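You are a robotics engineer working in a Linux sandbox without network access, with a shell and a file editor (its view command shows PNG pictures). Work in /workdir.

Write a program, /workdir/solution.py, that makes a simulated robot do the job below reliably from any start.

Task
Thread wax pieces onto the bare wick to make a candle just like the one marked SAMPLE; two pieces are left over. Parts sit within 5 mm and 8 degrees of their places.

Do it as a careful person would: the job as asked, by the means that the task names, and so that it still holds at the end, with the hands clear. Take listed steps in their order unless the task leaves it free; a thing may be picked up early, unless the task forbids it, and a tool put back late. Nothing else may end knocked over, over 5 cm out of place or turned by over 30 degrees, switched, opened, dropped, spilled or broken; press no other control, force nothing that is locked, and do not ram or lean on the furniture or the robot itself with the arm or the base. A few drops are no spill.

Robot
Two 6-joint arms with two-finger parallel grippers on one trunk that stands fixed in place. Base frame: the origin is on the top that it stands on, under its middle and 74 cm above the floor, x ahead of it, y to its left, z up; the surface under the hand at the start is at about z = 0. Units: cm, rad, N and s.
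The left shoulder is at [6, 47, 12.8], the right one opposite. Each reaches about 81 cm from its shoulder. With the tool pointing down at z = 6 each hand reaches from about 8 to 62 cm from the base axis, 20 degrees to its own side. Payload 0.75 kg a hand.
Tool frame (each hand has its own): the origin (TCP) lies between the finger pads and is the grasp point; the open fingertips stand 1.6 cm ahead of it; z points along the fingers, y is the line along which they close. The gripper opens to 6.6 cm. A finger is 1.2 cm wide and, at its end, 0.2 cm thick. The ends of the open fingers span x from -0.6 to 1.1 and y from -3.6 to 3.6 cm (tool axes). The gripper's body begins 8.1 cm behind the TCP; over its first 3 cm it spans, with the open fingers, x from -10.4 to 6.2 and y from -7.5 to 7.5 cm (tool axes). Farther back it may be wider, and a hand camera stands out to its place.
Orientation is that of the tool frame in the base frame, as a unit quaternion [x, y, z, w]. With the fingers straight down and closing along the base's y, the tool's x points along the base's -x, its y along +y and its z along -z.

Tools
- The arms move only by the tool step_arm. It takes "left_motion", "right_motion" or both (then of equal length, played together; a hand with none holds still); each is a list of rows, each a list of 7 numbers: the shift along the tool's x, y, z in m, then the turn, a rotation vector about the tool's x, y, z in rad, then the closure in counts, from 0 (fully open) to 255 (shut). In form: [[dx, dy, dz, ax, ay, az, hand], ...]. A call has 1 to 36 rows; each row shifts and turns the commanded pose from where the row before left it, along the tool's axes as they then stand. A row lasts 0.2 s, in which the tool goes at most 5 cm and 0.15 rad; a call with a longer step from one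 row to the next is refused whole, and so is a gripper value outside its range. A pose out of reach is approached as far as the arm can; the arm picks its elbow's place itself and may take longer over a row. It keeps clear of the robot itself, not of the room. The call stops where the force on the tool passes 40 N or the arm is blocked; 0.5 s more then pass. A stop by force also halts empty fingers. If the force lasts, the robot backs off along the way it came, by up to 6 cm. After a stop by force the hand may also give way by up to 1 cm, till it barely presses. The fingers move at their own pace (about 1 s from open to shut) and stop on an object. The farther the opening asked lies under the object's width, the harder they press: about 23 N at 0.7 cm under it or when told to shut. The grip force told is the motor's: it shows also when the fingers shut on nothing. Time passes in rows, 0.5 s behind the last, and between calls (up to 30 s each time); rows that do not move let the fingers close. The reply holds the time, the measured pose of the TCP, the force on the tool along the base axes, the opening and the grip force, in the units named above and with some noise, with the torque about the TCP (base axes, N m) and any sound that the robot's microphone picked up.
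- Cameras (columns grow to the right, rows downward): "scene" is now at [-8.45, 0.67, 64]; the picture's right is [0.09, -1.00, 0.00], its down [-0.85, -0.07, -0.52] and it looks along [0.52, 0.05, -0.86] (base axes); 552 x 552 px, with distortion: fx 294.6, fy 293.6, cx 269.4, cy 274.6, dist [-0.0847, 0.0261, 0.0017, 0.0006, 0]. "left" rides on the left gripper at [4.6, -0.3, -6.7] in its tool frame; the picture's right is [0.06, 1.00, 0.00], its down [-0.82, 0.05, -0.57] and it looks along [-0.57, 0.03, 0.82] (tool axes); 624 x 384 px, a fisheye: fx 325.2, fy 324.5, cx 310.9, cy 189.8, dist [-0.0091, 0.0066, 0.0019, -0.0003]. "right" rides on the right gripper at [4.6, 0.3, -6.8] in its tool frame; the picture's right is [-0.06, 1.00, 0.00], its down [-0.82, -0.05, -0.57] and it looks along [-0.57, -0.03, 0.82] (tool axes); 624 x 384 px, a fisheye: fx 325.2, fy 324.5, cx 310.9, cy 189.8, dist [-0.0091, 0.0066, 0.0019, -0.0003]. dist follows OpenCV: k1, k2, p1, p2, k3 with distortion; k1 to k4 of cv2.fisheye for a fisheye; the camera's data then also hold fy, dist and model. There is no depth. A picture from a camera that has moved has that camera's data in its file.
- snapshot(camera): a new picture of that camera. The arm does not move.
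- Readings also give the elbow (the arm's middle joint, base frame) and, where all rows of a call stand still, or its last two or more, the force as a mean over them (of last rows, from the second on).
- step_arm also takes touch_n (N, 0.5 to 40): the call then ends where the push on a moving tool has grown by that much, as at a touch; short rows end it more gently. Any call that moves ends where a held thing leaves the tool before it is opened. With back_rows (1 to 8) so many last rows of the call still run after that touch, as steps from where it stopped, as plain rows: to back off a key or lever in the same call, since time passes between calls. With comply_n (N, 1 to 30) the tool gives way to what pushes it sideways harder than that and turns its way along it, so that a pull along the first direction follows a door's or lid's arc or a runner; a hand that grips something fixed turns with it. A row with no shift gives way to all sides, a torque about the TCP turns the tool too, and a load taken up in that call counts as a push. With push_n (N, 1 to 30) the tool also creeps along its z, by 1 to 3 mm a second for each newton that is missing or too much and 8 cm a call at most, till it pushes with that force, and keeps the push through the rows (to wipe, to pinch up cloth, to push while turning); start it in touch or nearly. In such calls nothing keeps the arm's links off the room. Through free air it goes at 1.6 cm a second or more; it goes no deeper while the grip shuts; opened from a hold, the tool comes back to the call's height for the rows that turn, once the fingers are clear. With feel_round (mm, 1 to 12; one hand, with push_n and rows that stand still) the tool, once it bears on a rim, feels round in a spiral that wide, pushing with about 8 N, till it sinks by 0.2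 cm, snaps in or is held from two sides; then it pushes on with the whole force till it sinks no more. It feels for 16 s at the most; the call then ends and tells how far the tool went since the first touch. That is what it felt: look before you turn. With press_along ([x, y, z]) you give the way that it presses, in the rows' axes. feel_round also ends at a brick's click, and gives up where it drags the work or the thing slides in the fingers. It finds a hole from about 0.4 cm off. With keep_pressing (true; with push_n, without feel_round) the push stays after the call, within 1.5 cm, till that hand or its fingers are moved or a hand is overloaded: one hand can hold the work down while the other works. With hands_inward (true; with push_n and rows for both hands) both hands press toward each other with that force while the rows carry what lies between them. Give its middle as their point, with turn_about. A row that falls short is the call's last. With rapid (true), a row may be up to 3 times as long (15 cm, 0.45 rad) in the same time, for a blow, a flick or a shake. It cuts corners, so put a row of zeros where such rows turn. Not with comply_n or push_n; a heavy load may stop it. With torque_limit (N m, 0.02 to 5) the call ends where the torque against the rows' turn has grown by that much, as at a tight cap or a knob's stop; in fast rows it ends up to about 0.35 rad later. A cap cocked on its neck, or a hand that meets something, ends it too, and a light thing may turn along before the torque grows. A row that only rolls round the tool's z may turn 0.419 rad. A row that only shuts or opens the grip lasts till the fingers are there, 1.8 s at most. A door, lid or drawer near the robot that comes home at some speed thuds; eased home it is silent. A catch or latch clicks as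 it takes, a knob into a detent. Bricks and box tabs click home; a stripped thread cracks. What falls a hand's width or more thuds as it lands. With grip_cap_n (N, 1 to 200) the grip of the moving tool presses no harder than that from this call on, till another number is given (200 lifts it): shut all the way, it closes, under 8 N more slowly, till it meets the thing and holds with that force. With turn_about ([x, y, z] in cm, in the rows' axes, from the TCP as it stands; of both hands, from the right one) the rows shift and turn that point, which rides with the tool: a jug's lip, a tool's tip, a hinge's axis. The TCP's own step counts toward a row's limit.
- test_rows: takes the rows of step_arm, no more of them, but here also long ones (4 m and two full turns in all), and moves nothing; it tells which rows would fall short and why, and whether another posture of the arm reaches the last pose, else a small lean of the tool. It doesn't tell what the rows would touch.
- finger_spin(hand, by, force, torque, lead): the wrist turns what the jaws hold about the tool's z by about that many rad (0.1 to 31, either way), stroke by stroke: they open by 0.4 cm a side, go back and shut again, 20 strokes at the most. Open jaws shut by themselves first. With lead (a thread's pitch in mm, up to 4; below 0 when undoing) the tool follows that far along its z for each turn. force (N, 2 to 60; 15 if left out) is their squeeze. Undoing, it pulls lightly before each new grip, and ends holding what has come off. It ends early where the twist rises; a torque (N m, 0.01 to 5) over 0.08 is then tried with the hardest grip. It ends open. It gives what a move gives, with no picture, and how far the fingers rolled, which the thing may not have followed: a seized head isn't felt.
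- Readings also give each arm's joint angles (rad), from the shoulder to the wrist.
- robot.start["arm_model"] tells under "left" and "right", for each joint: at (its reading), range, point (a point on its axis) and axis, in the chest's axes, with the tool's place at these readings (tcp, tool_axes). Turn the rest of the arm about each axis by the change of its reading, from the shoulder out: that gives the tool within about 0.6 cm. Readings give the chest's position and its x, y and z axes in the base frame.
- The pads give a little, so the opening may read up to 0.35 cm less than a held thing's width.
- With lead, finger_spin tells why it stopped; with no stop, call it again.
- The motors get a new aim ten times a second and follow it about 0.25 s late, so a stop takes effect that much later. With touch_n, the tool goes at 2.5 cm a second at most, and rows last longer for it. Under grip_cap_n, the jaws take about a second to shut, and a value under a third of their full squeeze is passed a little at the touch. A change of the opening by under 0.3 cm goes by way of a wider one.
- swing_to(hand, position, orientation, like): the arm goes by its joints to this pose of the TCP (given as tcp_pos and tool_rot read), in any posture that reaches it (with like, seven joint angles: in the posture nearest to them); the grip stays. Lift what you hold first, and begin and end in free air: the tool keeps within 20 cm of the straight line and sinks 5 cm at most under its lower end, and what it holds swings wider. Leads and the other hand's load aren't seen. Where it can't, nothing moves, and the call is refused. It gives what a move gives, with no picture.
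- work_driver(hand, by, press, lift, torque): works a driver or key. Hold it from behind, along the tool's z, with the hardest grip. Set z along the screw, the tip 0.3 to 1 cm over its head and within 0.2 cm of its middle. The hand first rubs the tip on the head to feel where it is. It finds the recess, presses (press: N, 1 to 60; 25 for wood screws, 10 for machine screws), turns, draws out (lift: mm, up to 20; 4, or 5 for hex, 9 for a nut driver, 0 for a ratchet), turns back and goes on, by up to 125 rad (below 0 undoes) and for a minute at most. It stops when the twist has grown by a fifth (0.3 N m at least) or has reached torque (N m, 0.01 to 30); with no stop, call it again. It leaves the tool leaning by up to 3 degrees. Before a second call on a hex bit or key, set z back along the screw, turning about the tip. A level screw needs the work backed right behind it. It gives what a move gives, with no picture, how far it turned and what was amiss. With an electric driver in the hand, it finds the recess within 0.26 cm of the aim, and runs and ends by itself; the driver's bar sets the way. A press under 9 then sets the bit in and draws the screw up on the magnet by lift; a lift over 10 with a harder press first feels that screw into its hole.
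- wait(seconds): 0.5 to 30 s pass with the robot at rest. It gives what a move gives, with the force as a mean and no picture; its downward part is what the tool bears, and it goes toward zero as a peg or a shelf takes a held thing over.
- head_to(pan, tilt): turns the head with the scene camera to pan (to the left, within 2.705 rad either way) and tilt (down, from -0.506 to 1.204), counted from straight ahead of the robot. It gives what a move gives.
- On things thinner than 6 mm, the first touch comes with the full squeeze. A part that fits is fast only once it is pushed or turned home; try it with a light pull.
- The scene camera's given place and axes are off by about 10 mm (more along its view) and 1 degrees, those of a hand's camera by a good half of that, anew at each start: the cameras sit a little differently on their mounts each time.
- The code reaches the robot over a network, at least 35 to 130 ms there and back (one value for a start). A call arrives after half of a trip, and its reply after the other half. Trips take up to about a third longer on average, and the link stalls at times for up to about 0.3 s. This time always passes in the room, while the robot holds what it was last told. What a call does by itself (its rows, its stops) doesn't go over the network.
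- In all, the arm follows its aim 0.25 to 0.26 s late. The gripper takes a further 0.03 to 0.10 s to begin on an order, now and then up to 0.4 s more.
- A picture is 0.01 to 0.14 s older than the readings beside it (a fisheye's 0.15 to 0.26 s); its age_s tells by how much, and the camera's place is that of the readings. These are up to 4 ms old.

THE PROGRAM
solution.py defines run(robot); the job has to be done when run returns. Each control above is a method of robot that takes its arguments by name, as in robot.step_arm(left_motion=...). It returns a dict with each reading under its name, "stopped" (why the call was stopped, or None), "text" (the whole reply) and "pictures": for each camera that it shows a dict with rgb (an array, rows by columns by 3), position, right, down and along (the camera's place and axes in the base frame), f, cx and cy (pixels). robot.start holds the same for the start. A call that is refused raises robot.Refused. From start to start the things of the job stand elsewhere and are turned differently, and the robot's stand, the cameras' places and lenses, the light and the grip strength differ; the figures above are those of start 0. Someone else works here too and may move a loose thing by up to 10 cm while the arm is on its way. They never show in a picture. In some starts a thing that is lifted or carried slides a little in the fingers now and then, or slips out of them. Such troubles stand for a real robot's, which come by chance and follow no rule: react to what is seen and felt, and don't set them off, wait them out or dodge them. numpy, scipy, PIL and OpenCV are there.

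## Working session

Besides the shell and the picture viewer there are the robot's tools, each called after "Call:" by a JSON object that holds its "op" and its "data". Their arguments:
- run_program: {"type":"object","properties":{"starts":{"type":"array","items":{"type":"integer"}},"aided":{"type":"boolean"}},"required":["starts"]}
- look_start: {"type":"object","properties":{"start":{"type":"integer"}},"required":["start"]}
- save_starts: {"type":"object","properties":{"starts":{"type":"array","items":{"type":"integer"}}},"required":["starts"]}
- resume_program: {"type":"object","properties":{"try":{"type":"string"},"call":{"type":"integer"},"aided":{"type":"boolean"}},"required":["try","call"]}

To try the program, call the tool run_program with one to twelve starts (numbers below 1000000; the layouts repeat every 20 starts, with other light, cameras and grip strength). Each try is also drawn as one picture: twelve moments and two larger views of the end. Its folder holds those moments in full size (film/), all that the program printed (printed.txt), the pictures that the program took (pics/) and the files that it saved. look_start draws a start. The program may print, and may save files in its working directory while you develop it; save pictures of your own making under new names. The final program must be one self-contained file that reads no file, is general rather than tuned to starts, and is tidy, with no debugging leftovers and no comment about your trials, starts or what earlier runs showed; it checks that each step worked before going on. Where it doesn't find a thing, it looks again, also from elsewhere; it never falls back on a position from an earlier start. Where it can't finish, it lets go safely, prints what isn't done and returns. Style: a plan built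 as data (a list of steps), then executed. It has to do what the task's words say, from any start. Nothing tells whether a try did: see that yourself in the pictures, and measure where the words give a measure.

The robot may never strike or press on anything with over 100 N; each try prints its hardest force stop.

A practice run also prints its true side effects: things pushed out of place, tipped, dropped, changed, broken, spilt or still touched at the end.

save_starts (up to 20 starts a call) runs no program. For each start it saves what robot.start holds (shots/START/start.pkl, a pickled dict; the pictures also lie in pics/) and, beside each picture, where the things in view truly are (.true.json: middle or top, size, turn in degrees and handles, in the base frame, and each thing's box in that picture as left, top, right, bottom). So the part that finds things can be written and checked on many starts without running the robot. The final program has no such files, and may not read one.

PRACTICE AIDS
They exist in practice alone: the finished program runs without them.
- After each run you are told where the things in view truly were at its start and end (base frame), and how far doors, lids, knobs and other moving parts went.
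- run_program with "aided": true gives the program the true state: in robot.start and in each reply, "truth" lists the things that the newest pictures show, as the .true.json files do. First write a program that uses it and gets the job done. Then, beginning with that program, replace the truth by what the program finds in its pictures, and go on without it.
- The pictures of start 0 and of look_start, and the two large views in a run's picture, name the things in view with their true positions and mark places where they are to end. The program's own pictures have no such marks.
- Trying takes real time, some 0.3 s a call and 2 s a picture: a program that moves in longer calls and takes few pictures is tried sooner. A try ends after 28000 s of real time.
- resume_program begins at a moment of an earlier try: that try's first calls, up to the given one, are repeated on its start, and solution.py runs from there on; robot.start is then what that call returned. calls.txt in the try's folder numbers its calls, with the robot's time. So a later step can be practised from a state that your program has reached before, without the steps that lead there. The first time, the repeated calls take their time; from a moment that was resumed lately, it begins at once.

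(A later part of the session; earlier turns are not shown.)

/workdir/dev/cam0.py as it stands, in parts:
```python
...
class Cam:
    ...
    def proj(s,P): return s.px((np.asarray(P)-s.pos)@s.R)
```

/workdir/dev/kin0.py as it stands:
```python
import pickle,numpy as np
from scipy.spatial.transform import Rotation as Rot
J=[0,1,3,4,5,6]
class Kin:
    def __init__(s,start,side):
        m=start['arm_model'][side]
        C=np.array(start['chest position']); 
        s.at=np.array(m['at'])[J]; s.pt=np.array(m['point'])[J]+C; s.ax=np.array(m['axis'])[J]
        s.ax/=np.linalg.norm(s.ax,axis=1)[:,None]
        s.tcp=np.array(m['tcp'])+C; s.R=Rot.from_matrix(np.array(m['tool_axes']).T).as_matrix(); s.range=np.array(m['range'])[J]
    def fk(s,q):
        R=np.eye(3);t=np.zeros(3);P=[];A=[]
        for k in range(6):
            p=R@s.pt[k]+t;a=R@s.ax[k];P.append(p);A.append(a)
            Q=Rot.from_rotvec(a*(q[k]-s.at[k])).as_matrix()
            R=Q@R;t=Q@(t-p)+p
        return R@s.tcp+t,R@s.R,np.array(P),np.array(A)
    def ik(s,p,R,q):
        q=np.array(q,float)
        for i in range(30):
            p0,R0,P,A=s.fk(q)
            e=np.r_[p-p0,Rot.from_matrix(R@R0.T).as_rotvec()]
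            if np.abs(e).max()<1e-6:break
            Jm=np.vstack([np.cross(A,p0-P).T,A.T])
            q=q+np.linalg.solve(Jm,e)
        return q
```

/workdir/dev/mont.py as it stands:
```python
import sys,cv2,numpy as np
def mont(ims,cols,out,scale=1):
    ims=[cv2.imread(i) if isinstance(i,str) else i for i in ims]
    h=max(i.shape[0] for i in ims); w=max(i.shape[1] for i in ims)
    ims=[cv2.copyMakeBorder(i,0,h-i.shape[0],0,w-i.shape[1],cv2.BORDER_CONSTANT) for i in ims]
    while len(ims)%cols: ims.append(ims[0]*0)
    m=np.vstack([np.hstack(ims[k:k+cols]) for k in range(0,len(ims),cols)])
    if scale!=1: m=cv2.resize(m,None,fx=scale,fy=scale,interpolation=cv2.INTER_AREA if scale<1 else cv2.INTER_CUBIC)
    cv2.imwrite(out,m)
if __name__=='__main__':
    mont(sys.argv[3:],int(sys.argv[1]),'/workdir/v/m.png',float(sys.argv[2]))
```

```bash
cd /workdir/dev; cat > col.py <<'EOF'
from kin0 import *; from cam0 import *
import json,collections
np.set_printoptions(suppress=True,linewidth=200,precision=2)
D=collections.defaultdict(list); errs=[]; crops=[]
for i in range(60):
    st=pickle.load(open(f'../shots/{i}/start.pkl','rb'))
    T=json.load(open(f'../shots/{i}/pics/000_scene.true.json'))['things']
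    if i>=20:
        T0=json.load(open(f'../shots/{i%20}/pics/000_scene.true.json'))['things']
        a={o['name']:(o['centre'],o['size']) for o in T};b={o['name']:(o['centre'],o['size']) for o in T0}
        d=[k for k in a if k in b and a[k]!=b[k]]
        if d: print(i,'differs',d)
    c=Cam(st['pictures']['scene']); im=c.rgb.astype(float)
    g=np.mgrid[10:50:1.,-35:35:1.].reshape(2,-1).T
    uv=c.proj(np.c_[g,np.zeros(len(g))]).round().astype(int)
    px=im[uv[:,1].clip(0,551),uv[:,0].clip(0,551)]
    wood=px[(px[:,0]>px[:,2]*1.3)]
    w=np.median(wood,0); D['wood abs'].append(w)
    e=[]
    for o in T:
        b=o['box'];cx=(b[0]+b[2])/2;cy=(b[1]+b[3])/2
        if o['name'] in('sample candle',):
            crops.append(cv2.resize(c.rgb[int(cy)-42:int(cy)+42,int(cx)-18:int(cx)+18,::-1],None,fx=2.2,fy=2.2));continue
        if o['name']=='wick dish': cy=b[3]-18
        r=(b[2]-b[0])*.3
        Y,X=np.mgrid[:552,:552];m=(X-cx)**2+(Y-cy)**2<r*r
        v=np.median(im[m],0)
        D[o['name']].append(np.r_[v,np.log(v/w)])
        if 'board' not in o['name'] and 'dish' not in o['name']: e.append(c.proj(o['centre'])-[cx,cy])
    errs.append(np.mean(e,0))
for k,v in D.items():
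    v=np.array(v)
    if v.shape[1]>3:
        ch=np.c_[v[:,3]-v[:,4],v[:,5]-v[:,4],v[:,3:].mean(1)]
        print('%-16s'%k,v[:,:3].mean(0).round(),'rel r/g b/g lum',ch.mean(0),ch.std(0),ch.min(0),ch.max(0))
    else: print(k,v.mean(0),v.min(0),v.max(0),np.log(v[:,[0,2]]/v[:,[1]]).std(0))
print(np.array(errs).std(0),np.abs(errs).max(0))
crops=[c for c in crops if c.shape==crops[0].shape][20:]
cv2.imwrite('../v/m.png',np.vstack([np.hstack(crops[:19]),np.hstack(crops[19:38])]))
EOF
python3 col.py
```

```text
26 differs ['wick dish']
31 differs ['blue wax disc']
33 differs ['pink wax disc']
53 differs ['pink wax disc']
wood abs [156.39 118.47  72.05] [136. 101.  59.] [195. 146.  88.] [0.03 0.03]
wick dish        [192. 178. 161.] rel r/g b/g lum [-0.2   0.4   0.47] [0.01 0.01 0.04] [-0.22  0.37  0.35] [-0.18  0.42  0.54]
blue wax disc    [ 56.  70. 118.] rel r/g b/g lum [-0.5   1.02 -0.37] [0.05 0.06 0.14] [-0.58  0.88 -0.79] [-0.38  1.11 -0.15]
white wax bead   [214. 197. 172.] rel r/g b/g lum [-0.2   0.36  0.56] [0.01 0.01 0.08] [-0.22  0.33  0.33] [-0.17  0.38  0.66]
pink wax disc    [186. 113. 119.] rel r/g b/g lum [0.23 0.55 0.2 ] [0.03 0.01 0.12] [ 0.16  0.52 -0.03] [0.28 0.58 0.46]
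yellow wax bead  [203. 157.  56.] rel r/g b/g lum [-0.02 -0.54  0.1 ] [0.01 0.04 0.05] [-0.04 -0.69 -0.03] [ 0.   -0.48  0.21]
green wax disc   [ 72. 107.  68.] rel r/g b/g lum [-0.68  0.03 -0.33] [0.04 0.05 0.17] [-0.74 -0.02 -0.58] [-0.51  0.18  0.04]
purple wax bead  [107.  76. 122.] rel r/g b/g lum [ 0.06  0.96 -0.1 ] [0.01 0.02 0.1 ] [ 0.01  0.91 -0.45] [0.09 1.   0.01]
orange wax disc  [192. 106.  49.] rel r/g b/g lum [ 0.32 -0.29 -0.11] [0.03 0.11 0.14] [ 0.26 -0.52 -0.53] [ 0.39 -0.12  0.05]
red wax cone     [145.  44.  38.] rel r/g b/g lum [ 0.92  0.34 -0.58] [0.06 0.03 0.08] [ 0.78  0.28 -0.8 ] [ 1.03  0.42 -0.45]
white wax disc   [197. 180. 156.] rel r/g b/g lum [-0.19  0.35  0.47] [0.01 0.01 0.07] [-0.21  0.33  0.32] [-0.17  0.38  0.62]
wax board        [106. 116. 118.] rel r/g b/g lum [-0.37  0.51  0.02] [0.01 0.01 0.08] [-0.39  0.48 -0.16] [-0.36  0.54  0.17]
colour board     [116. 128. 130.] rel r/g b/g lum [-0.38  0.52  0.12] [0.01 0.01 0.04] [-0.4   0.49 -0.  ] [-0.36  0.54  0.21]
green wax bead   [ 83. 121.  78.] rel r/g b/g lum [-0.66  0.06 -0.18] [0.01 0.01 0.03] [-0.7   0.03 -0.29] [-0.63  0.09 -0.08]
[4.3  3.02] [12.3   9.61]
```

View /workdir/v/m.png

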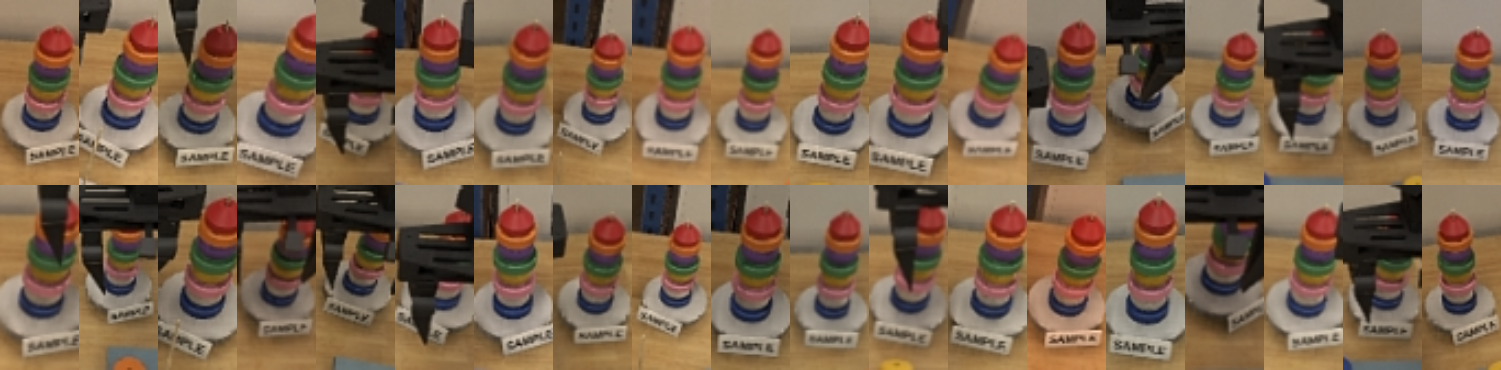

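```bash
mkdir -p /workdir/src; cd /workdir/src; cat > 10_geometry.py <<'EOF'
from dataclasses import dataclass, field

import cv2
import numpy as np
from scipy import ndimage

UP = np.array([0.0, 0.0, 1.0])


def unit(v):
    return v / np.linalg.norm(v, axis=-1, keepdims=True)


def turn(rotvec):
    """The rotation matrix of a rotation vector."""
    return cv2.Rodrigues(np.asarray(rotvec, float))[0]


def rotvec_of(matrix):
    """The rotation vector of a rotation matrix."""
    skew = np.array([matrix[2, 1] - matrix[1, 2], matrix[0, 2] - matrix[2, 0], matrix[1, 0] - matrix[0, 1]]) / 2
    if np.trace(matrix) > 2.99:
        return skew
    return cv2.Rodrigues(matrix)[0].ravel()


def turn_between(a, b):
    """The shortest rotation that takes direction a to direction b."""
    axis = np.cross(a, b)
    size = np.linalg.norm(axis)
    return turn(axis / max(size, 1e-12) * np.arctan2(size, a @ b))


def degrees_between(a, b):
    return float(np.degrees(np.arccos(np.clip(unit(a) @ unit(b), -1, 1))))


def orthonormal(columns):
    u, _, vt = np.linalg.svd(np.array(columns, float).T)
    return u @ vt


def frame_along(axis):
    """A rotation whose z is the given axis."""
    x = unit(np.cross(np.eye(3)[np.argmin(np.abs(axis))], axis))
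    return np.column_stack([x, np.cross(axis, x), axis])


def tool_down(heading, lean):
    """The tool pointing down, its fingers leaning forward toward the heading."""
    return turn(UP * heading) @ np.diag([-1.0, 1.0, -1.0]) @ turn([0, -lean, 0])
EOF
cat > 40_arm.py <<'EOF'


# ------------------------------------------------------------------ the arms

JOINTS = [0, 1, 3, 4, 5, 6]
# The hand as spheres (x, y, z, radius) in the tool frame, fingers first.
FINGER_SPHERES = [(x, s * y, z, r) for s in (1, -1) for x, y, z, r in (
    (0.4, 3.5, 1.0, 0.6), (0.2, 3.8, -0.5, 1.0), (0.1, 4.2, -2.3, 1.6),
    (1.5, 4.4, -4.8, 1.5), (-1.5, 4.4, -4.8, 1.5), (0.0, 4.4, -6.8, 2.2))]
HAND_SPHERES = np.array(FINGER_SPHERES + [(0.3, y, -9.3, 2.7) for y in (-5.5, -2.7, 0, 2.7, 5.5)] + [
    (5.3, 0, -8.2, 1.3), (-8.5, 0, -12, 3.2), (-5, 0, -12, 2), (0, 0, -12.5, 3.6), (0, 0, -16.5, 3.8)])
LINK_RADIUS = 4.2
OPEN_WIDTH = 6.6


class Arm:
    """One arm: its kinematics, its last command and its last readings."""

    def __init__(self, robot, side):
        self.robot, self.side = robot, side
        model = robot.start["arm_model"][side]
        chest = np.array(robot.start["chest position"], float)
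        axes = orthonormal(robot.start["chest axes"])
        self.at = np.array(model["at"])[JOINTS]
        self.limits = np.array(model["range"])[JOINTS]
        self.points = np.array(model["point"])[JOINTS] @ axes.T + chest
        self.axes = unit(np.array(model["axis"])[JOINTS] @ axes.T)
        self.tcp_at = axes @ model["tcp"] + chest
        self.rot_at = axes @ orthonormal(model["tool_axes"])
        self.shoulder = self.points[1]
        self.grip = 0
        self.read(robot.start)
        self.aim_at_reading()

    def read(self, reply):
        x, y, z, w = reply[self.side + "_tool_rot"]
        sine = max(np.linalg.norm([x, y, z]), 1e-12)
        self.pos = np.array(reply[self.side + "_tcp_pos"], float)
        self.rot = turn(np.array([x, y, z]) / sine * 2 * np.arctan2(sine, w))
        self.q = np.array(reply[self.side + "_joint angles"], float)[JOINTS]
        self.width = reply[self.side + "_width"]

    def aim_at_reading(self):
        self.aim_pos, self.aim_rot, self.aim_q = self.pos.copy(), self.rot.copy(), self.q.copy()

    def forward(self, q):
        """The TCP, the tool's axes, and each joint's point and axis at these angles."""
        rot, shift, points, axes = np.eye(3), np.zeros(3), [], []
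        for point, axis, angle in zip(self.points, self.axes, q - self.at):
            point, axis = rot @ point + shift, rot @ axis
            step = turn(axis * angle)
            rot, shift = step @ rot, step @ (shift - point) + point
            points.append(point)
            axes.append(axis)
        return rot @ self.tcp_at + shift, rot @ self.rot_at, np.array(points), np.array(axes)

    def heading_to(self, point):
        return float(np.arctan2(point[1] - self.shoulder[1], point[0] - self.shoulder[0]))

    def solve(self, pos, rot, seed=None):
        """Joint angles for a pose, or None where the arm does not reach it."""
        if seed is None:
            sign = self.axes[0][2]
            waist = self.at[0] + sign * (self.heading_to(pos) - self.heading_to(self.points[4]))
            seed = np.array([waist, 0.1, 1.7, 0.0, 1.2, 0.0])
            _, level, _, axes = self.forward(seed)
            wanted = turn_between(rot[:, 2], level[:, 2]) @ rot[:, 0]
            seed[5] = np.arctan2(np.cross(level[:, 0], wanted) @ axes[5], level[:, 0] @ wanted)
        q = np.array(seed, float)
        for _ in range(40):
            tcp, now, points, axes = self.forward(q)
            error = np.r_[pos - tcp, rotvec_of(rot @ now.T)]
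            if np.abs(error).max() < 1e-5:
                q[5] = (q[5] + np.pi) % (2 * np.pi) - np.pi
                inside = (q > self.limits[:, 0] + 0.04) & (q < self.limits[:, 1] - 0.04)
                return q if inside.all() and q[4] > 0.15 and q[2] > 0.3 else None
            step = np.linalg.lstsq(np.vstack([np.cross(axes, tcp - points).T, axes.T]), error, rcond=None)[0]
            q += step * min(1.0, 0.4 / np.abs(step).max())
        return None

    def spheres(self, q):
        """The hand, the forearm and the upper arm as spheres in the base frame."""
        tcp, rot, points, _ = self.forward(q)
        links = np.vstack([np.linspace(points[4], points[2], 8), np.linspace(points[2], points[1], 7)[1:5]])
        return np.vstack([np.column_stack([HAND_SPHERES[:, :3] @ rot.T + tcp, HAND_SPHERES[:, 3]]),
                          np.column_stack([links, np.full(len(links), LINK_RADIUS)])])

    def joint_line(self, q0, q1, step=3.6):
        """Joint angles from q0 to q1, each within one row of the one before."""
        poses = [self.forward(q)[:2] for q in np.linspace(q0, q1, 7)]
        rows = max(max(np.linalg.norm(b[0] - a[0]) / step, np.linalg.norm(rotvec_of(b[1] @ a[1].T)) / 0.12)
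                   for a, b in zip(poses, poses[1:]))
        return list(np.linspace(q0, q1, int(np.ceil(6 * rows)) + 2)[1:])

    def straight(self, q0, pos, rot, step):
        """Joint angles that take the TCP from q0 straight to a pose, or None."""
        start, start_rot = self.forward(q0)[:2]
        swing = rotvec_of(rot @ start_rot.T)
        count = int(np.ceil(max(np.linalg.norm(pos - start) / step, np.linalg.norm(swing) / 0.1, 1e-3)))
        path = [q0]
        for part in np.linspace(0, 1, count + 1)[1:]:
            q = self.solve(start + part * (pos - start), turn(part * swing) @ start_rot, path[-1])
            if q is None or np.abs(q - path[-1]).max() > 0.6:
                return None
            path.append(q)
        return path[1:]

    def rows(self, path):
        pos, rot, rows = self.aim_pos, self.aim_rot, []
        for q in path:
            next_pos, next_rot = self.forward(q)[:2]
            rows.append([float(v) for v in (*rot.T @ (next_pos - pos) / 100, *rotvec_of(rot.T @ next_rot), self.grip)])
            pos, rot = next_pos, next_rot
        return rows

    def follow(self, path, **options):
        """Moves through these joint angles; tells whether the arm got to the last."""
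        for first in range(0, len(path), 36):
            part = path[first:first + 36]
            reply = self.robot.step_arm(**{self.side + "_motion": self.rows(part)}, **options)
            self.read(reply)
            self.aim_q = part[-1]
            self.aim_pos, self.aim_rot = self.forward(self.aim_q)[:2]
            astray = np.linalg.norm(self.pos - self.aim_pos) > 2.5 or np.abs(self.q - self.aim_q).max() > 0.08
            if reply["stopped"] or astray:
                print(f"{self.side} arm stopped short: {reply['stopped']}")
                self.aim_at_reading()
                return False
        return True

    def set_width(self, width):
        self.grip = int(round(np.clip(255 * (1 - width / OPEN_WIDTH), 0, 255)))
        self.read(self.robot.step_arm(**{self.side + "_motion": [[0, 0, 0, 0, 0, 0, self.grip]]}))


def gaps(spheres, cylinders):
    """For each sphere, how far it is from the nearest upright cylinder (x, y, radius, top)."""
    cylinders = np.asarray(cylinders, float)
    aside = np.linalg.norm(spheres[:, None, :2] - cylinders[:, :2], axis=2) - cylinders[:, 2]
    above = spheres[:, None, 2] - cylinders[:, 3]
    outside = np.hypot(np.maximum(aside, 0), np.maximum(above, 0))
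    return (outside + np.minimum(np.maximum(aside, above), 0)).min(axis=1) - spheres[:, 3]


def gap_between(a, b):
    return float((np.linalg.norm(a[:, None, :3] - b[:, :3], axis=2) - a[:, None, 3] - b[:, 3]).min())
EOF
cd /workdir; cat > dev/rec.py <<'EOF'


class Recorder:
    """development only: logs every call"""
    def __init__(self, robot):
        self._r = robot; self.start = robot.start; self.Refused = robot.Refused; self.log = [('start', {}, robot.start)]
    def __getattr__(self, name):
        f = getattr(self._r, name)
        def call(**kw):
            r = f(**kw)
            self.log.append((name, kw, r))
            return r
        return call
    def note(self, **kw):
        self.log.append(('note', kw, None))
    def save(self):
        import pickle
        pickle.dump(self.log, open('log.pkl', 'wb'))
EOF
cat > dev/e2.py <<'EOF'


def run(robot):
    robot = Recorder(robot)
    try:
        main(robot)
    finally:
        robot.save()

def main(robot):
    LEAN = np.radians(25)
    T = {o['name']: o for o in robot.start['truth']}
    arms = {s: Arm(robot, s) for s in ('left', 'right')}
    pcs = {k: o for k, o in T.items() if k.split()[1] == 'wax'}
    D = np.array(T['wick dish']['centre']); S = np.array(T['sample candle']['centre'])
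    cyl = [(D[0], D[1], 2.7, 17.9), (S[0], S[1], 2.8, 17.9), (0, 0, 5, 12), (0, 0, 3, 70)]
    def goto(a, p, R):
        q = a.solve(p, R)
        up = a.straight(a.aim_q, np.r_[a.aim_pos[:2], max(25, a.aim_pos[2])], a.aim_rot, 3.5)
        qh = a.solve(np.r_[p[:2], max(25, p[2])], R, q)
        return a.follow(up + a.joint_line(up[-1], qh) + a.straight(qh, p, R, 3.0))
    def rest(a):
        p = np.array([32, np.sign(a.shoulder[1]) * 42, 28.0]); goto(a, p, tool_down(a.heading_to(p), LEAN))
    for a in arms.values(): rest(a)
    robot.note(what='survey'); robot.snapshot(camera='scene')
    for side, a in arms.items():
        for k, o in pcs.items():
            c = np.array(o['centre'])
            if (c[1] > 0) != (side == 'left'): continue
            best = None
            for dy in np.radians(np.arange(-150, 151, 15)):
                h = a.heading_to(c) + dy; R = tool_down(h, LEAN); fw = np.array([np.cos(h), np.sin(h), 0])
                g = c - R @ [0.4, 0, 1.0]
                ps = [g - 7 * fw + 8 * UP, g - 1.5 * fw + 3.2 * UP, g]
                qs = [a.solve(p, R) for p in ps + [np.r_[ps[0][:2], 25]]]
                if any(q is None for q in qs): continue
                cl = min(gaps(a.spheres(q), cyl).min() for q in qs)
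                cl = min(cl, min(gaps(a.spheres(q)[:22], [(*a.shoulder[:2], 8, 16)]).min() for q in qs))
                sc = min(cl, 4) - abs(dy)
                if best is None or sc > best[0]: best = (sc, dy, ps, R, cl)
            sc, dy, ps, R, cl = best
            print(side, k, c, 'dyaw %.0f clear %.1f' % (np.degrees(dy), cl))
            ok = goto(a, ps[0], R)
            robot.note(what='look', piece=k, side=side); robot.snapshot(camera=side)
            ok &= a.follow(a.straight(a.aim_q, ps[1], R, 2.0))
            robot.note(what='hover', piece=k, side=side); robot.snapshot(camera=side)
            print(ok, (a.pos - a.aim_pos).round(2), a.q)
            a.follow(a.straight(a.aim_q, ps[0], R, 3.0))
        h = a.heading_to(D); fw = np.array([np.cos(h), np.sin(h), 0])
        for back, z, lean in ((15, 23.5, 25), (4, 22, 25)):
            goto(a, np.r_[D[:2], z] - back * fw, tool_down(h, np.radians(lean)))
            robot.note(what='wick', side=side); robot.snapshot(camera=side)
        if side == 'right':
            h = a.heading_to(S); fw = np.array([np.cos(h), np.sin(h), 0])
            goto(a, np.r_[S[:2], 15] - 15 * fw, tool_down(h, np.radians(35)))
            robot.note(what='sample', side=side); robot.snapshot(camera=side)
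        rest(a)
EOF
cat src/10_geometry.py src/40_arm.py dev/rec.py dev/e2.py > solution.py
```

```text
(no output)
```

Call:
{"op": "run_program", "data": {"starts": [0,2,8,12], "aided": true}}

```text
start 0: the program ran to its end; ended at 105 s after 66 calls; force stops 0; side effects: none; picture: runs/005_start0/film.png
truly, at the start (base frame, cm): wick dish middle [29.4, 5.2, 8.9], turned -70.0 degrees; blue wax disc middle [10.4, 2.3, 0.8], turned 93.0 degrees; white wax bead middle [29.8, 32.2, 2.0], turned -168.0 degrees; pink wax disc middle [43.9, 35.1, 0.8], turned -52.0 degrees; yellow wax bead middle [35.3, -34.9, 1.1], turned 77.0 degrees; green wax disc middle [11.4, 28.7, 0.8], turned 158.0 degrees; purple wax bead middle [26.2, -34.1, 1.1], turned -161.0 degrees; orange wax disc middle [31.3, -9.1, 1.7], turned 10.0 degrees; red wax cone middle [23.6, 42.1, 1.1], turned 152.0 degrees; white wax disc middle [30.5, 19.0, 1.7], turned -96.0 degrees; wax board middle [24.8, 26.1, 0.5], turned -96.0 degrees; colour board middle [26.5, -16.0, 0.5], turned -90.0 degrees; sample candle middle [48.0, -8.0, 8.9], turned -72.0 degrees; green wax bead middle [20.1, -22.4, 2.0], turned -90.0 degrees
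truly, at the end (base frame, cm): wick dish middle [29.4, 5.2, 8.9], turned -70.0 degrees; blue wax disc middle [10.4, 2.3, 0.8], turned 93.0 degrees; white wax bead middle [29.8, 32.2, 2.0], turned -168.0 degrees; pink wax disc middle [41.7, 27.6, 0.8], turned -52.0 degrees; yellow wax bead middle [35.3, -34.9, 1.1], turned 77.0 degrees; green wax disc middle [11.4, 28.7, 0.8], turned 158.0 degrees; purple wax bead middle [26.2, -34.1, 1.1], turned -161.0 degrees; orange wax disc middle [31.3, -9.1, 1.7], turned 10.0 degrees; red wax cone middle [23.6, 42.1, 1.1], turned 152.0 degrees; wax board middle [24.8, 26.1, 0.5], turned -96.0 degrees; green wax bead middle [20.1, -22.4, 2.0], turned -90.0 degrees; white wax disc middle [30.5, 19.0, 1.7], turned -96.0 degrees; colour board middle [26.5, -16.0, 0.5], turned -90.0 degrees; sample candle middle [48.0, -8.0, 8.9], turned -72.0 degrees
left blue wax disc [10.4  2.3  0.8] dyaw -45 clear 2.6
True [ 0.34  0.53 -0.15] [ 1.283  0.264  1.913  0.494  0.785 -1.304]
left white wax bead [29.8 32.2  2. ] dyaw -15 clear 4.5
True [-0.4   0.21 -0.11] [ 0.412 -0.375  2.618  0.349  0.518 -0.681]
left pink wax disc [43.9 35.1  0.8] dyaw 0 clear 15.1
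True [-0.47  0.04 -0.04] [ 0.302  0.021  2.258  0.019  0.435 -0.021]
left green wax disc [11.4 28.7  0.8] dyaw -105 clear 5.2
True [ 0.45 -0.07  0.26] [ 0.857 -0.157  2.449  0.361  1.143 -2.464]
left red wax cone [23.6 42.1  1.1] dyaw -105 clear 4.4
True [0.27 0.08 0.09] [-0.176 -0.173  2.468  0.374  1.164 -2.492]
left white wax disc [30.5 19.   1.7] dyaw 0 clear 6.3
True [-0.36  0.23 -0.24] [ 0.853 -0.07   2.337  0.005  0.442 -0.005]
right yellow wax bead [ 35.3 -34.9   1.1] dyaw 0 clear 7.1
True [-0.49 -0.14 -0.06] [ 0.387 -0.234  2.529  0.019  0.417 -0.012]
right purple wax bead [ 26.2 -34.1   1.1] dyaw -60 clear 5.0
True [-0.03  0.58  0.31] [ 1.007 -0.257  2.536 -0.569  0.885  1.871]
right orange wax disc [31.3 -9.1  1.7] dyaw 0 clear 6.7
True [-0.2  -0.21  0.01] [ 0.984  0.166  2.019 -0.007  0.525  0.005]
right green wax bead [ 20.1 -22.4   2. ] dyaw -15 clear 4.8
True [-0.34 -0.24 -0.08] [ 1.203 -0.358  2.601 -0.354  0.524  0.693]

start 2: the program ran to its end; ended at 119 s after 66 calls; force stops 0; side effects: none; picture: runs/005_start2/film.png
truly, at the start (base frame, cm): wick dish middle [17.8, -3.1, 8.9], turned -178.0 degrees; blue wax disc middle [20.6, -36.6, 1.4], turned -76.0 degrees; white wax bead middle [18.8, 10.0, 2.0], turned -168.0 degrees; pink wax disc middle [44.9, 25.6, 0.8], turned 124.0 degrees; yellow wax bead middle [30.9, -2.8, 1.1], turned -98.0 degrees; green wax disc middle [-0.5, 27.4, 0.8], turned -122.0 degrees; purple wax bead middle [43.1, -35.1, 1.1], turned 48.0 degrees; orange wax disc middle [13.1, -23.3, 1.7], turned -102.0 degrees; red wax cone middle [18.0, 18.6, 2.0], turned -88.0 degrees; sample candle middle [45.8, -21.1, 8.9], turned -86.0 degrees; white wax disc middle [27.4, 9.8, 1.7], turned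 -84.0 degrees; colour board middle [19.2, -25.8, 0.5], turned -87.0 degrees; wax board middle [20.3, 15.5, 0.5], turned -84.0 degrees; green wax bead middle [13.2, -32.5, 2.0], turned -87.0 degrees
truly, at the end (base frame, cm): wick dish middle [17.8, -3.1, 8.9], turned -178.0 degrees; blue wax disc middle [20.6, -36.6, 1.4], turned -76.0 degrees; white wax bead middle [18.8, 10.0, 2.0], turned -168.0 degrees; pink wax disc middle [44.9, 25.6, 0.8], turned 124.0 degrees; yellow wax bead middle [30.9, -2.8, 1.1], turned -98.0 degrees; green wax disc middle [-0.5, 27.4, 0.8], turned -122.0 degrees; purple wax bead middle [43.1, -35.1, 1.1], turned 48.0 degrees; orange wax disc middle [13.1, -23.3, 1.7], turned -102.0 degrees; red wax cone middle [18.0, 18.6, 2.0], turned -88.0 degrees; green wax bead middle [13.2, -32.5, 2.0], turned -87.0 degrees; sample candle middle [45.8, -21.1, 8.9], turned -86.0 degrees; colour board middle [19.2, -25.8, 0.5], turned -87.0 degrees; wax board middle [20.3, 15.5, 0.5], turned -84.0 degrees; white wax disc middle [27.4, 9.8, 1.7], turned -84.0 degrees
left white wax bead [18.8 10.   2. ] dyaw 0 clear 4.9
True [0.05 0.59 0.07] [ 1.232 -0.03   2.264 -0.003  0.475 -0.003]
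left pink wax disc [44.9 25.6  0.8] dyaw 0 clear 19.8
True [-0.24  0.25 -0.07] [ 0.496  0.152  2.08   0.023  0.476 -0.019]
left green wax disc [-0.5 27.4  0.8] dyaw -75 clear 3.8
True [ 0.5  -0.35  0.2 ] [ 1.389 -0.262  2.555  0.494  0.997 -2.119]
left red wax cone [18.  18.6  2. ] dyaw 0 clear 6.2
True [-0.27  0.46 -0.04] [ 1.176 -0.295  2.548 -0.007  0.454  0.007]
left white wax disc [27.4  9.8  1.7] dyaw 0 clear 8.4
True [-0.22  0.41  0.01] [ 1.049e+00  8.700e-02  2.131e+00  2.000e-03  4.900e-01 -3.000e-03]
right blue wax disc [ 20.6 -36.6   1.4] dyaw -105 clear 4.1
True [0.07 0.26 0.08] [ 1.065 -0.197  2.475 -0.358  1.173  2.477]
right yellow wax bead [30.9 -2.8  1.1] dyaw 45 clear 5.0
True [ 0.06 -0.47  0.04] [ 0.894  0.417  1.648  0.454  0.873 -1.215]
right purple wax bead [ 43.1 -35.1   1.1] dyaw 0 clear 6.8
True [-0.37 -0.04 -0.01] [ 0.309 -0.007  2.279  0.016  0.438 -0.012]
right orange wax disc [ 13.1 -23.3   1.7] dyaw -60 clear 5.8
True [0.11 0.16 0.3 ] [ 1.7   -0.25   2.51  -0.579  0.911  1.841]
right green wax bead [ 13.2 -32.5   2. ] dyaw -120 clear 3.5
True [0.03 0.17 0.08] [ 1.508 -0.202  2.457 -0.286  1.255  2.637]

start 8: the program ran to its end; ended at 101 s after 65 calls; force stops 0; side effects: none; picture: runs/005_start8/film.png
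truly, at the start (base frame, cm): wick dish middle [28.7, 4.5, 8.9], turned -5.0 degrees; blue wax disc middle [18.2, 16.5, 1.7], turned 54.0 degrees; white wax bead middle [4.8, 28.3, 1.1], turned 147.0 degrees; pink wax disc middle [14.7, 29.3, 1.3], turned -174.0 degrees; yellow wax bead middle [31.9, -5.2, 1.7], turned -8.0 degrees; green wax disc middle [29.3, 41.6, 0.8], turned -177.0 degrees; purple wax bead middle [26.5, -26.6, 2.0], turned 178.0 degrees; orange wax disc middle [16.7, 5.3, 0.8], turned -91.0 degrees; red wax cone middle [42.4, 12.3, 1.1], turned 140.0 degrees; white wax disc middle [32.9, 19.6, 1.7], turned -90.0 degrees; wax board middle [26.5, 26.0, 0.5], turned -90.0 degrees; colour board middle [24.2, -16.9, 0.5], turned -84.0 degrees; sample candle middle [49.9, -0.2, 8.9], turned -86.0 degrees; green wax bead middle [18.5, -23.9, 2.0], turned -84.0 degrees
truly, at the end (base frame, cm): wick dish middle [28.7, 4.5, 8.9], turned -5.0 degrees; blue wax disc middle [18.2, 16.5, 1.7], turned 54.0 degrees; white wax bead middle [4.8, 28.3, 1.1], turned 147.0 degrees; pink wax disc middle [14.7, 29.3, 1.3], turned -174.0 degrees; yellow wax bead middle [31.9, -5.2, 1.7], turned -8.0 degrees; green wax disc middle [29.3, 41.6, 0.8], turned -177.0 degrees; purple wax bead middle [26.5, -26.6, 2.0], turned 178.0 degrees; orange wax disc middle [16.7, 5.3, 0.8], turned -91.0 degrees; red wax cone middle [42.4, 12.3, 1.1], turned 140.0 degrees; wax board middle [26.5, 26.0, 0.5], turned -90.0 degrees; green wax bead middle [18.5, -23.9, 2.0], turned -84.0 degrees; white wax disc middle [32.9, 19.6, 1.7], turned -90.0 degrees; colour board middle [24.2, -16.9, 0.5], turned -84.0 degrees
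left blue wax disc [18.2 16.5  1.7] dyaw 0 clear 7.6
True [-0.16  0.36 -0.07] [ 1.197 -0.209  2.482 -0.024  0.436  0.017]
left white wax bead [ 4.8 28.3  1.1] dyaw -105 clear 4.9
True [ 0.42 -0.22 -0.04] [ 1.208 -0.161  2.452  0.349  1.152 -2.454]
left pink wax disc [14.7 29.3  1.3] dyaw -90 clear 4.2
True [ 0.42 -0.18  0.18] [ 0.642 -0.215  2.491  0.433  1.1   -2.297]
left green wax disc [29.3 41.6  0.8] dyaw -60 clear 4.8
True [ 0.16 -0.15  0.2 ] [-0.206 -0.244  2.548  0.599  0.881 -1.885]
left orange wax disc [16.7  5.3  0.8] dyaw 0 clear 4.1
True [-0.05  0.39 -0.2 ] [ 1.326  0.119  2.131 -0.033  0.468  0.023]
left red wax cone [42.4 12.3  1.1] dyaw 0 clear 4.2
True [-0.36  0.15 -0.09] [ 0.764  0.307  1.834  0.002  0.569 -0.005]
left white wax disc [32.9 19.6  1.7] dyaw 0 clear 8.4
True [-0.23  0.22 -0.16] [ 0.798 -0.035  2.295 -0.012  0.445  0.012]
right yellow wax bead [31.9 -5.2  1.7] dyaw 0 clear 2.9
True [ 0.04 -0.39  0.01] [ 1.012  0.265  1.869 -0.002  0.578  0.002]
right purple wax bead [ 26.5 -26.6   2. ] dyaw 0 clear 4.3
True [-0.22 -0.33 -0.05] [ 0.78  -0.36   2.602  0.003  0.463 -0.003]
right green wax bead [ 18.5 -23.9   2. ] dyaw 30 clear 4.0
True [ 0.09 -0.05  0.22] [ 0.792 -0.382  2.611  0.524  0.654 -1.189]

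start 12: the program ran to its end; ended at 103 s after 65 calls; force stops 0; side effects: none; picture: runs/005_start12/film.png
truly, at the start (base frame, cm): wick dish middle [24.2, 0.7, 8.9], turned 36.0 degrees; blue wax disc middle [42.9, -28.6, 0.8], turned -178.0 degrees; white wax bead middle [10.7, 11.3, 1.7], turned 142.0 degrees; pink wax disc middle [-4.1, 24.7, 0.8], turned 28.0 degrees; yellow wax bead middle [30.7, -22.4, 2.0], turned 69.0 degrees; green wax disc middle [27.7, 22.3, 1.7], turned -54.0 degrees; purple wax bead middle [23.5, -15.1, 2.0], turned -179.0 degrees; orange wax disc middle [-1.1, -11.3, 0.8], turned -37.0 degrees; red wax cone middle [39.4, 6.7, 1.1], turned -10.0 degrees; white wax disc middle [27.9, 14.6, 1.7], turned -90.0 degrees; sample candle middle [43.7, -7.5, 8.9], turned -76.0 degrees; colour board middle [21.5, -21.0, 0.5], turned -90.0 degrees; wax board middle [21.5, 21.0, 0.5], turned -90.0 degrees; green wax bead middle [15.1, -27.4, 2.0], turned -90.0 degrees
truly, at the end (base frame, cm): wick dish middle [24.2, 0.7, 8.9], turned 36.0 degrees; blue wax disc middle [42.9, -28.6, 0.8], turned -178.0 degrees; white wax bead middle [10.7, 11.3, 1.7], turned 142.0 degrees; pink wax disc middle [-4.1, 24.7, 0.8], turned 28.0 degrees; yellow wax bead middle [30.7, -22.4, 2.0], turned 69.0 degrees; green wax disc middle [27.7, 22.3, 1.7], turned -54.0 degrees; purple wax bead middle [23.5, -15.1, 2.0], turned -179.0 degrees; orange wax disc middle [-1.1, -11.3, 0.8], turned -37.0 degrees; red wax cone middle [39.4, 6.7, 1.1], turned -10.0 degrees; green wax bead middle [15.1, -27.4, 2.0], turned -90.0 degrees; wax board middle [21.5, 21.0, 0.5], turned -90.0 degrees; colour board middle [21.5, -21.0,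 0.5], turned -90.0 degrees; white wax disc middle [27.9, 14.6, 1.7], turned -90.0 degrees; sample candle middle [43.7, -7.5, 8.9], turned -76.0 degrees
left white wax bead [10.7 11.3  1.7] dyaw 0 clear 6.5
True [ 0.12  0.59 -0.19] [ 1.445 -0.112  2.386 -0.045  0.435  0.042]
left pink wax disc [-4.1 24.7  0.8] dyaw -60 clear 5.3
True [ 0.44 -0.23  0.29] [ 1.573 -0.241  2.529  0.553  0.871 -1.841]
left green wax disc [27.7 22.3  1.7] dyaw 0 clear 8.2
True [ 0.04  0.36 -0.14] [ 0.84  -0.202  2.478  0.007  0.431 -0.012]
left red wax cone [39.4  6.7  1.1] dyaw 0 clear 4.7
True [ 0.04  0.56 -0.04] [ 0.871  0.361  1.744  0.003  0.604 -0.009]
left white wax disc [27.9 14.6  1.7] dyaw 0 clear 6.9
True [ 0.03  0.54 -0.12] [ 0.97  -0.016  2.271 -0.014  0.452  0.007]
right blue wax disc [ 42.9 -28.6   0.8] dyaw 0 clear 13.5
True [-0.31 -0.39 -0.03] [ 0.454  0.063  2.201  0.017  0.45  -0.009]
right yellow wax bead [ 30.7 -22.4   2. ] dyaw 0 clear 10.2
True [-0.34 -0.33 -0.06] [ 0.784 -0.154  2.41   0.     0.456  0.003]
right purple wax bead [ 23.5 -15.1   2. ] dyaw 0 clear 7.7
True [-0.36 -0.41 -0.07] [ 1.077 -0.11   2.363 -0.019  0.454  0.023]
right orange wax disc [ -1.1 -11.3   0.8] dyaw 0 clear 2.7
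True [ 0.36 -0.67 -0.35] [ 1.768 -0.075  2.386 -0.035  0.405  0.024]
right green wax bead [ 15.1 -27.4   2. ] dyaw -75 clear 4.7
True [0.09 0.27 0.44] [ 1.607 -0.267  2.503 -0.503  1.052  2.075]
```

```bash
cd /workdir/dev; cat > logs.py <<'EOF'
import pickle,numpy as np,cv2,glob,sys
from mont import mont
def load(run):
    """list of dict(note, pic, cam, truth, state) for each snapshot"""
    log=pickle.load(open(f'/workdir/runs/{run}/log.pkl','rb'))
    out=[];note={};state=log[0][2]
    for name,kw,r in log:
        if name=='note': note=kw
        elif name=='snapshot':
            out.append(dict(note=note,cam=kw['camera'],pic=r['pictures'][kw['camera']],truth={o['name']:o for o in r.get('truth',[])},state=state,start=log[0][2],run=run))
        elif r is not None and 'left_tcp_pos' in r: state=r
    return out
def bgr(s): return np.ascontiguousarray(s['pic']['rgb'][:,:,::-1])
EOF
python3 -c "
from logs import *
S=load('005_start8')
print([(i,s['note'].get('what'),s['note'].get('piece')) for i,s in enumerate(S)])
mont([bgr(S[i]) for i in (3,4,6,12,15,16,17,18,25)],3,'../v/m.png',0.85)
"
```

```text
[(0, 'survey', None), (1, 'look', 'blue wax disc'), (2, 'hover', 'blue wax disc'), (3, 'look', 'white wax bead'), (4, 'hover', 'white wax bead'), (5, 'look', 'pink wax disc'), (6, 'hover', 'pink wax disc'), (7, 'look', 'green wax disc'), (8, 'hover', 'green wax disc'), (9, 'look', 'orange wax disc'), (10, 'hover', 'orange wax disc'), (11, 'look', 'red wax cone'), (12, 'hover', 'red wax cone'), (13, 'look', 'white wax disc'), (14, 'hover', 'white wax disc'), (15, 'wick', None), (16, 'wick', None), (17, 'look', 'yellow wax bead'), (18, 'hover', 'yellow wax bead'), (19, 'look', 'purple wax bead'), (20, 'hover', 'purple wax bead'), (21, 'look', 'green wax bead'), (22, 'hover',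 'green wax bead'), (23, 'wick', None), (24, 'wick', None), (25, 'sample', None)]
```

View /workdir/v/m.png

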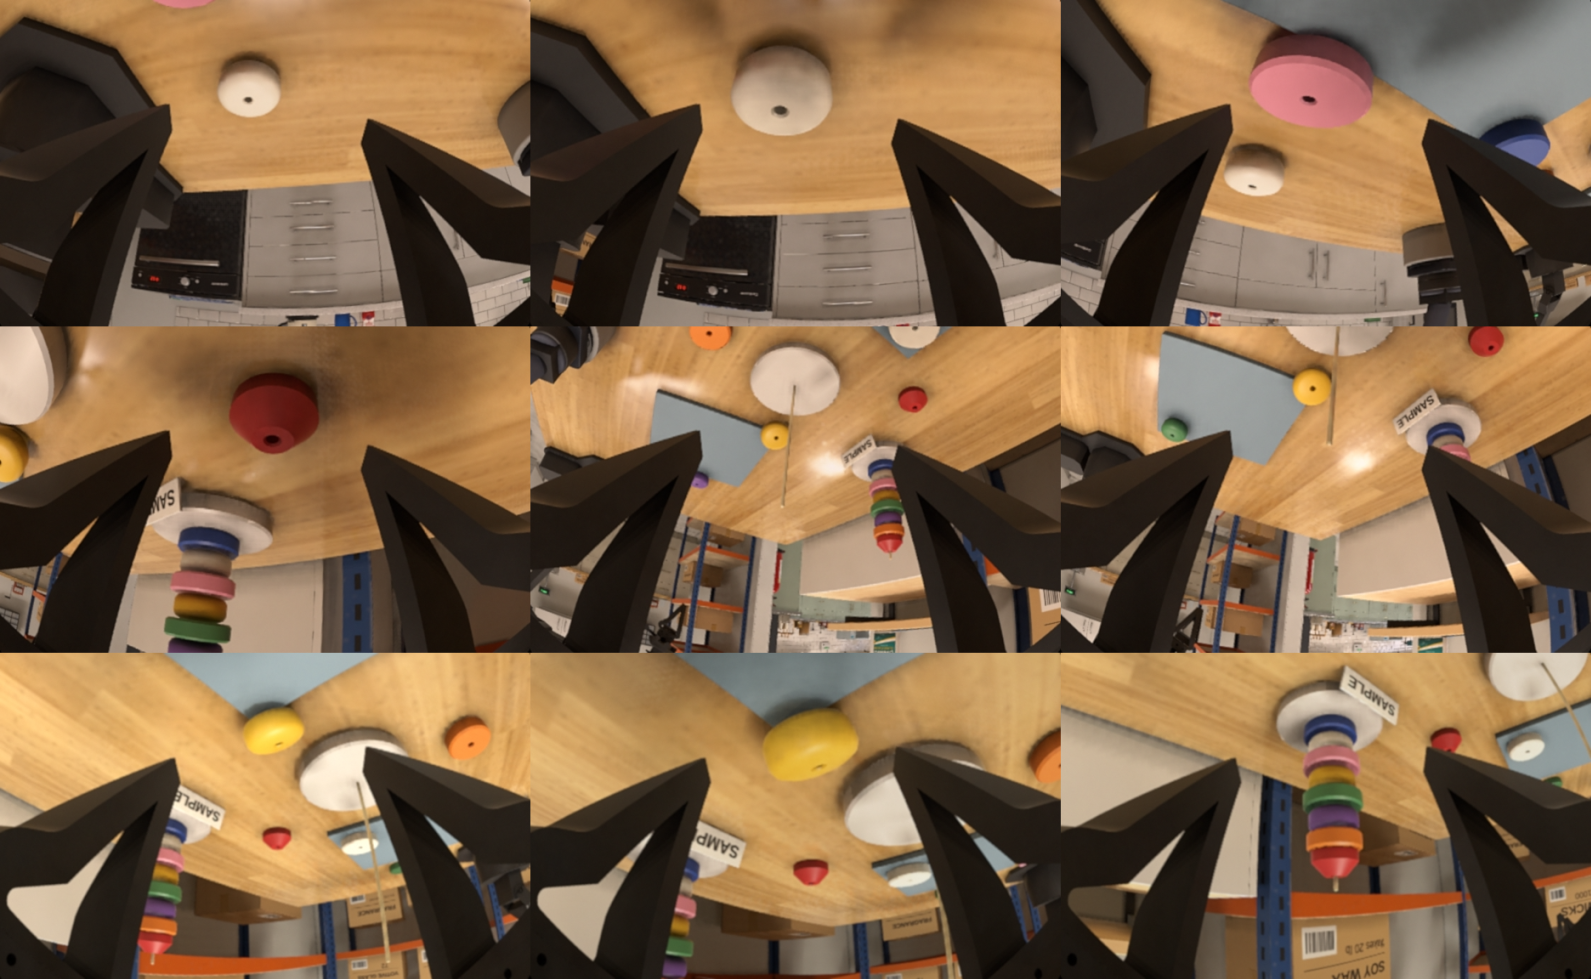

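```bash
cd /workdir/dev; python3 -c "
from logs import *
S=load('005_start8');S2=load('005_start2');S3=load('005_start12')
def z(s,x,y,w,h,k): return cv2.resize(bgr(s)[y:y+h,x:x+w],None,fx=k,fy=k,interpolation=cv2.INTER_CUBIC)
mont([z(S[12],255,45,135,115,4),z(S[4],230,45,135,115,4),z(S[18],265,55,135,115,4),z(S[12],175,255,135,115,4),z(S[25],255,170,135,115,4),z(S[6],215,35,160,120,3.375)],3,'../v/m.png',1)
"
```

```text
(no output)
```

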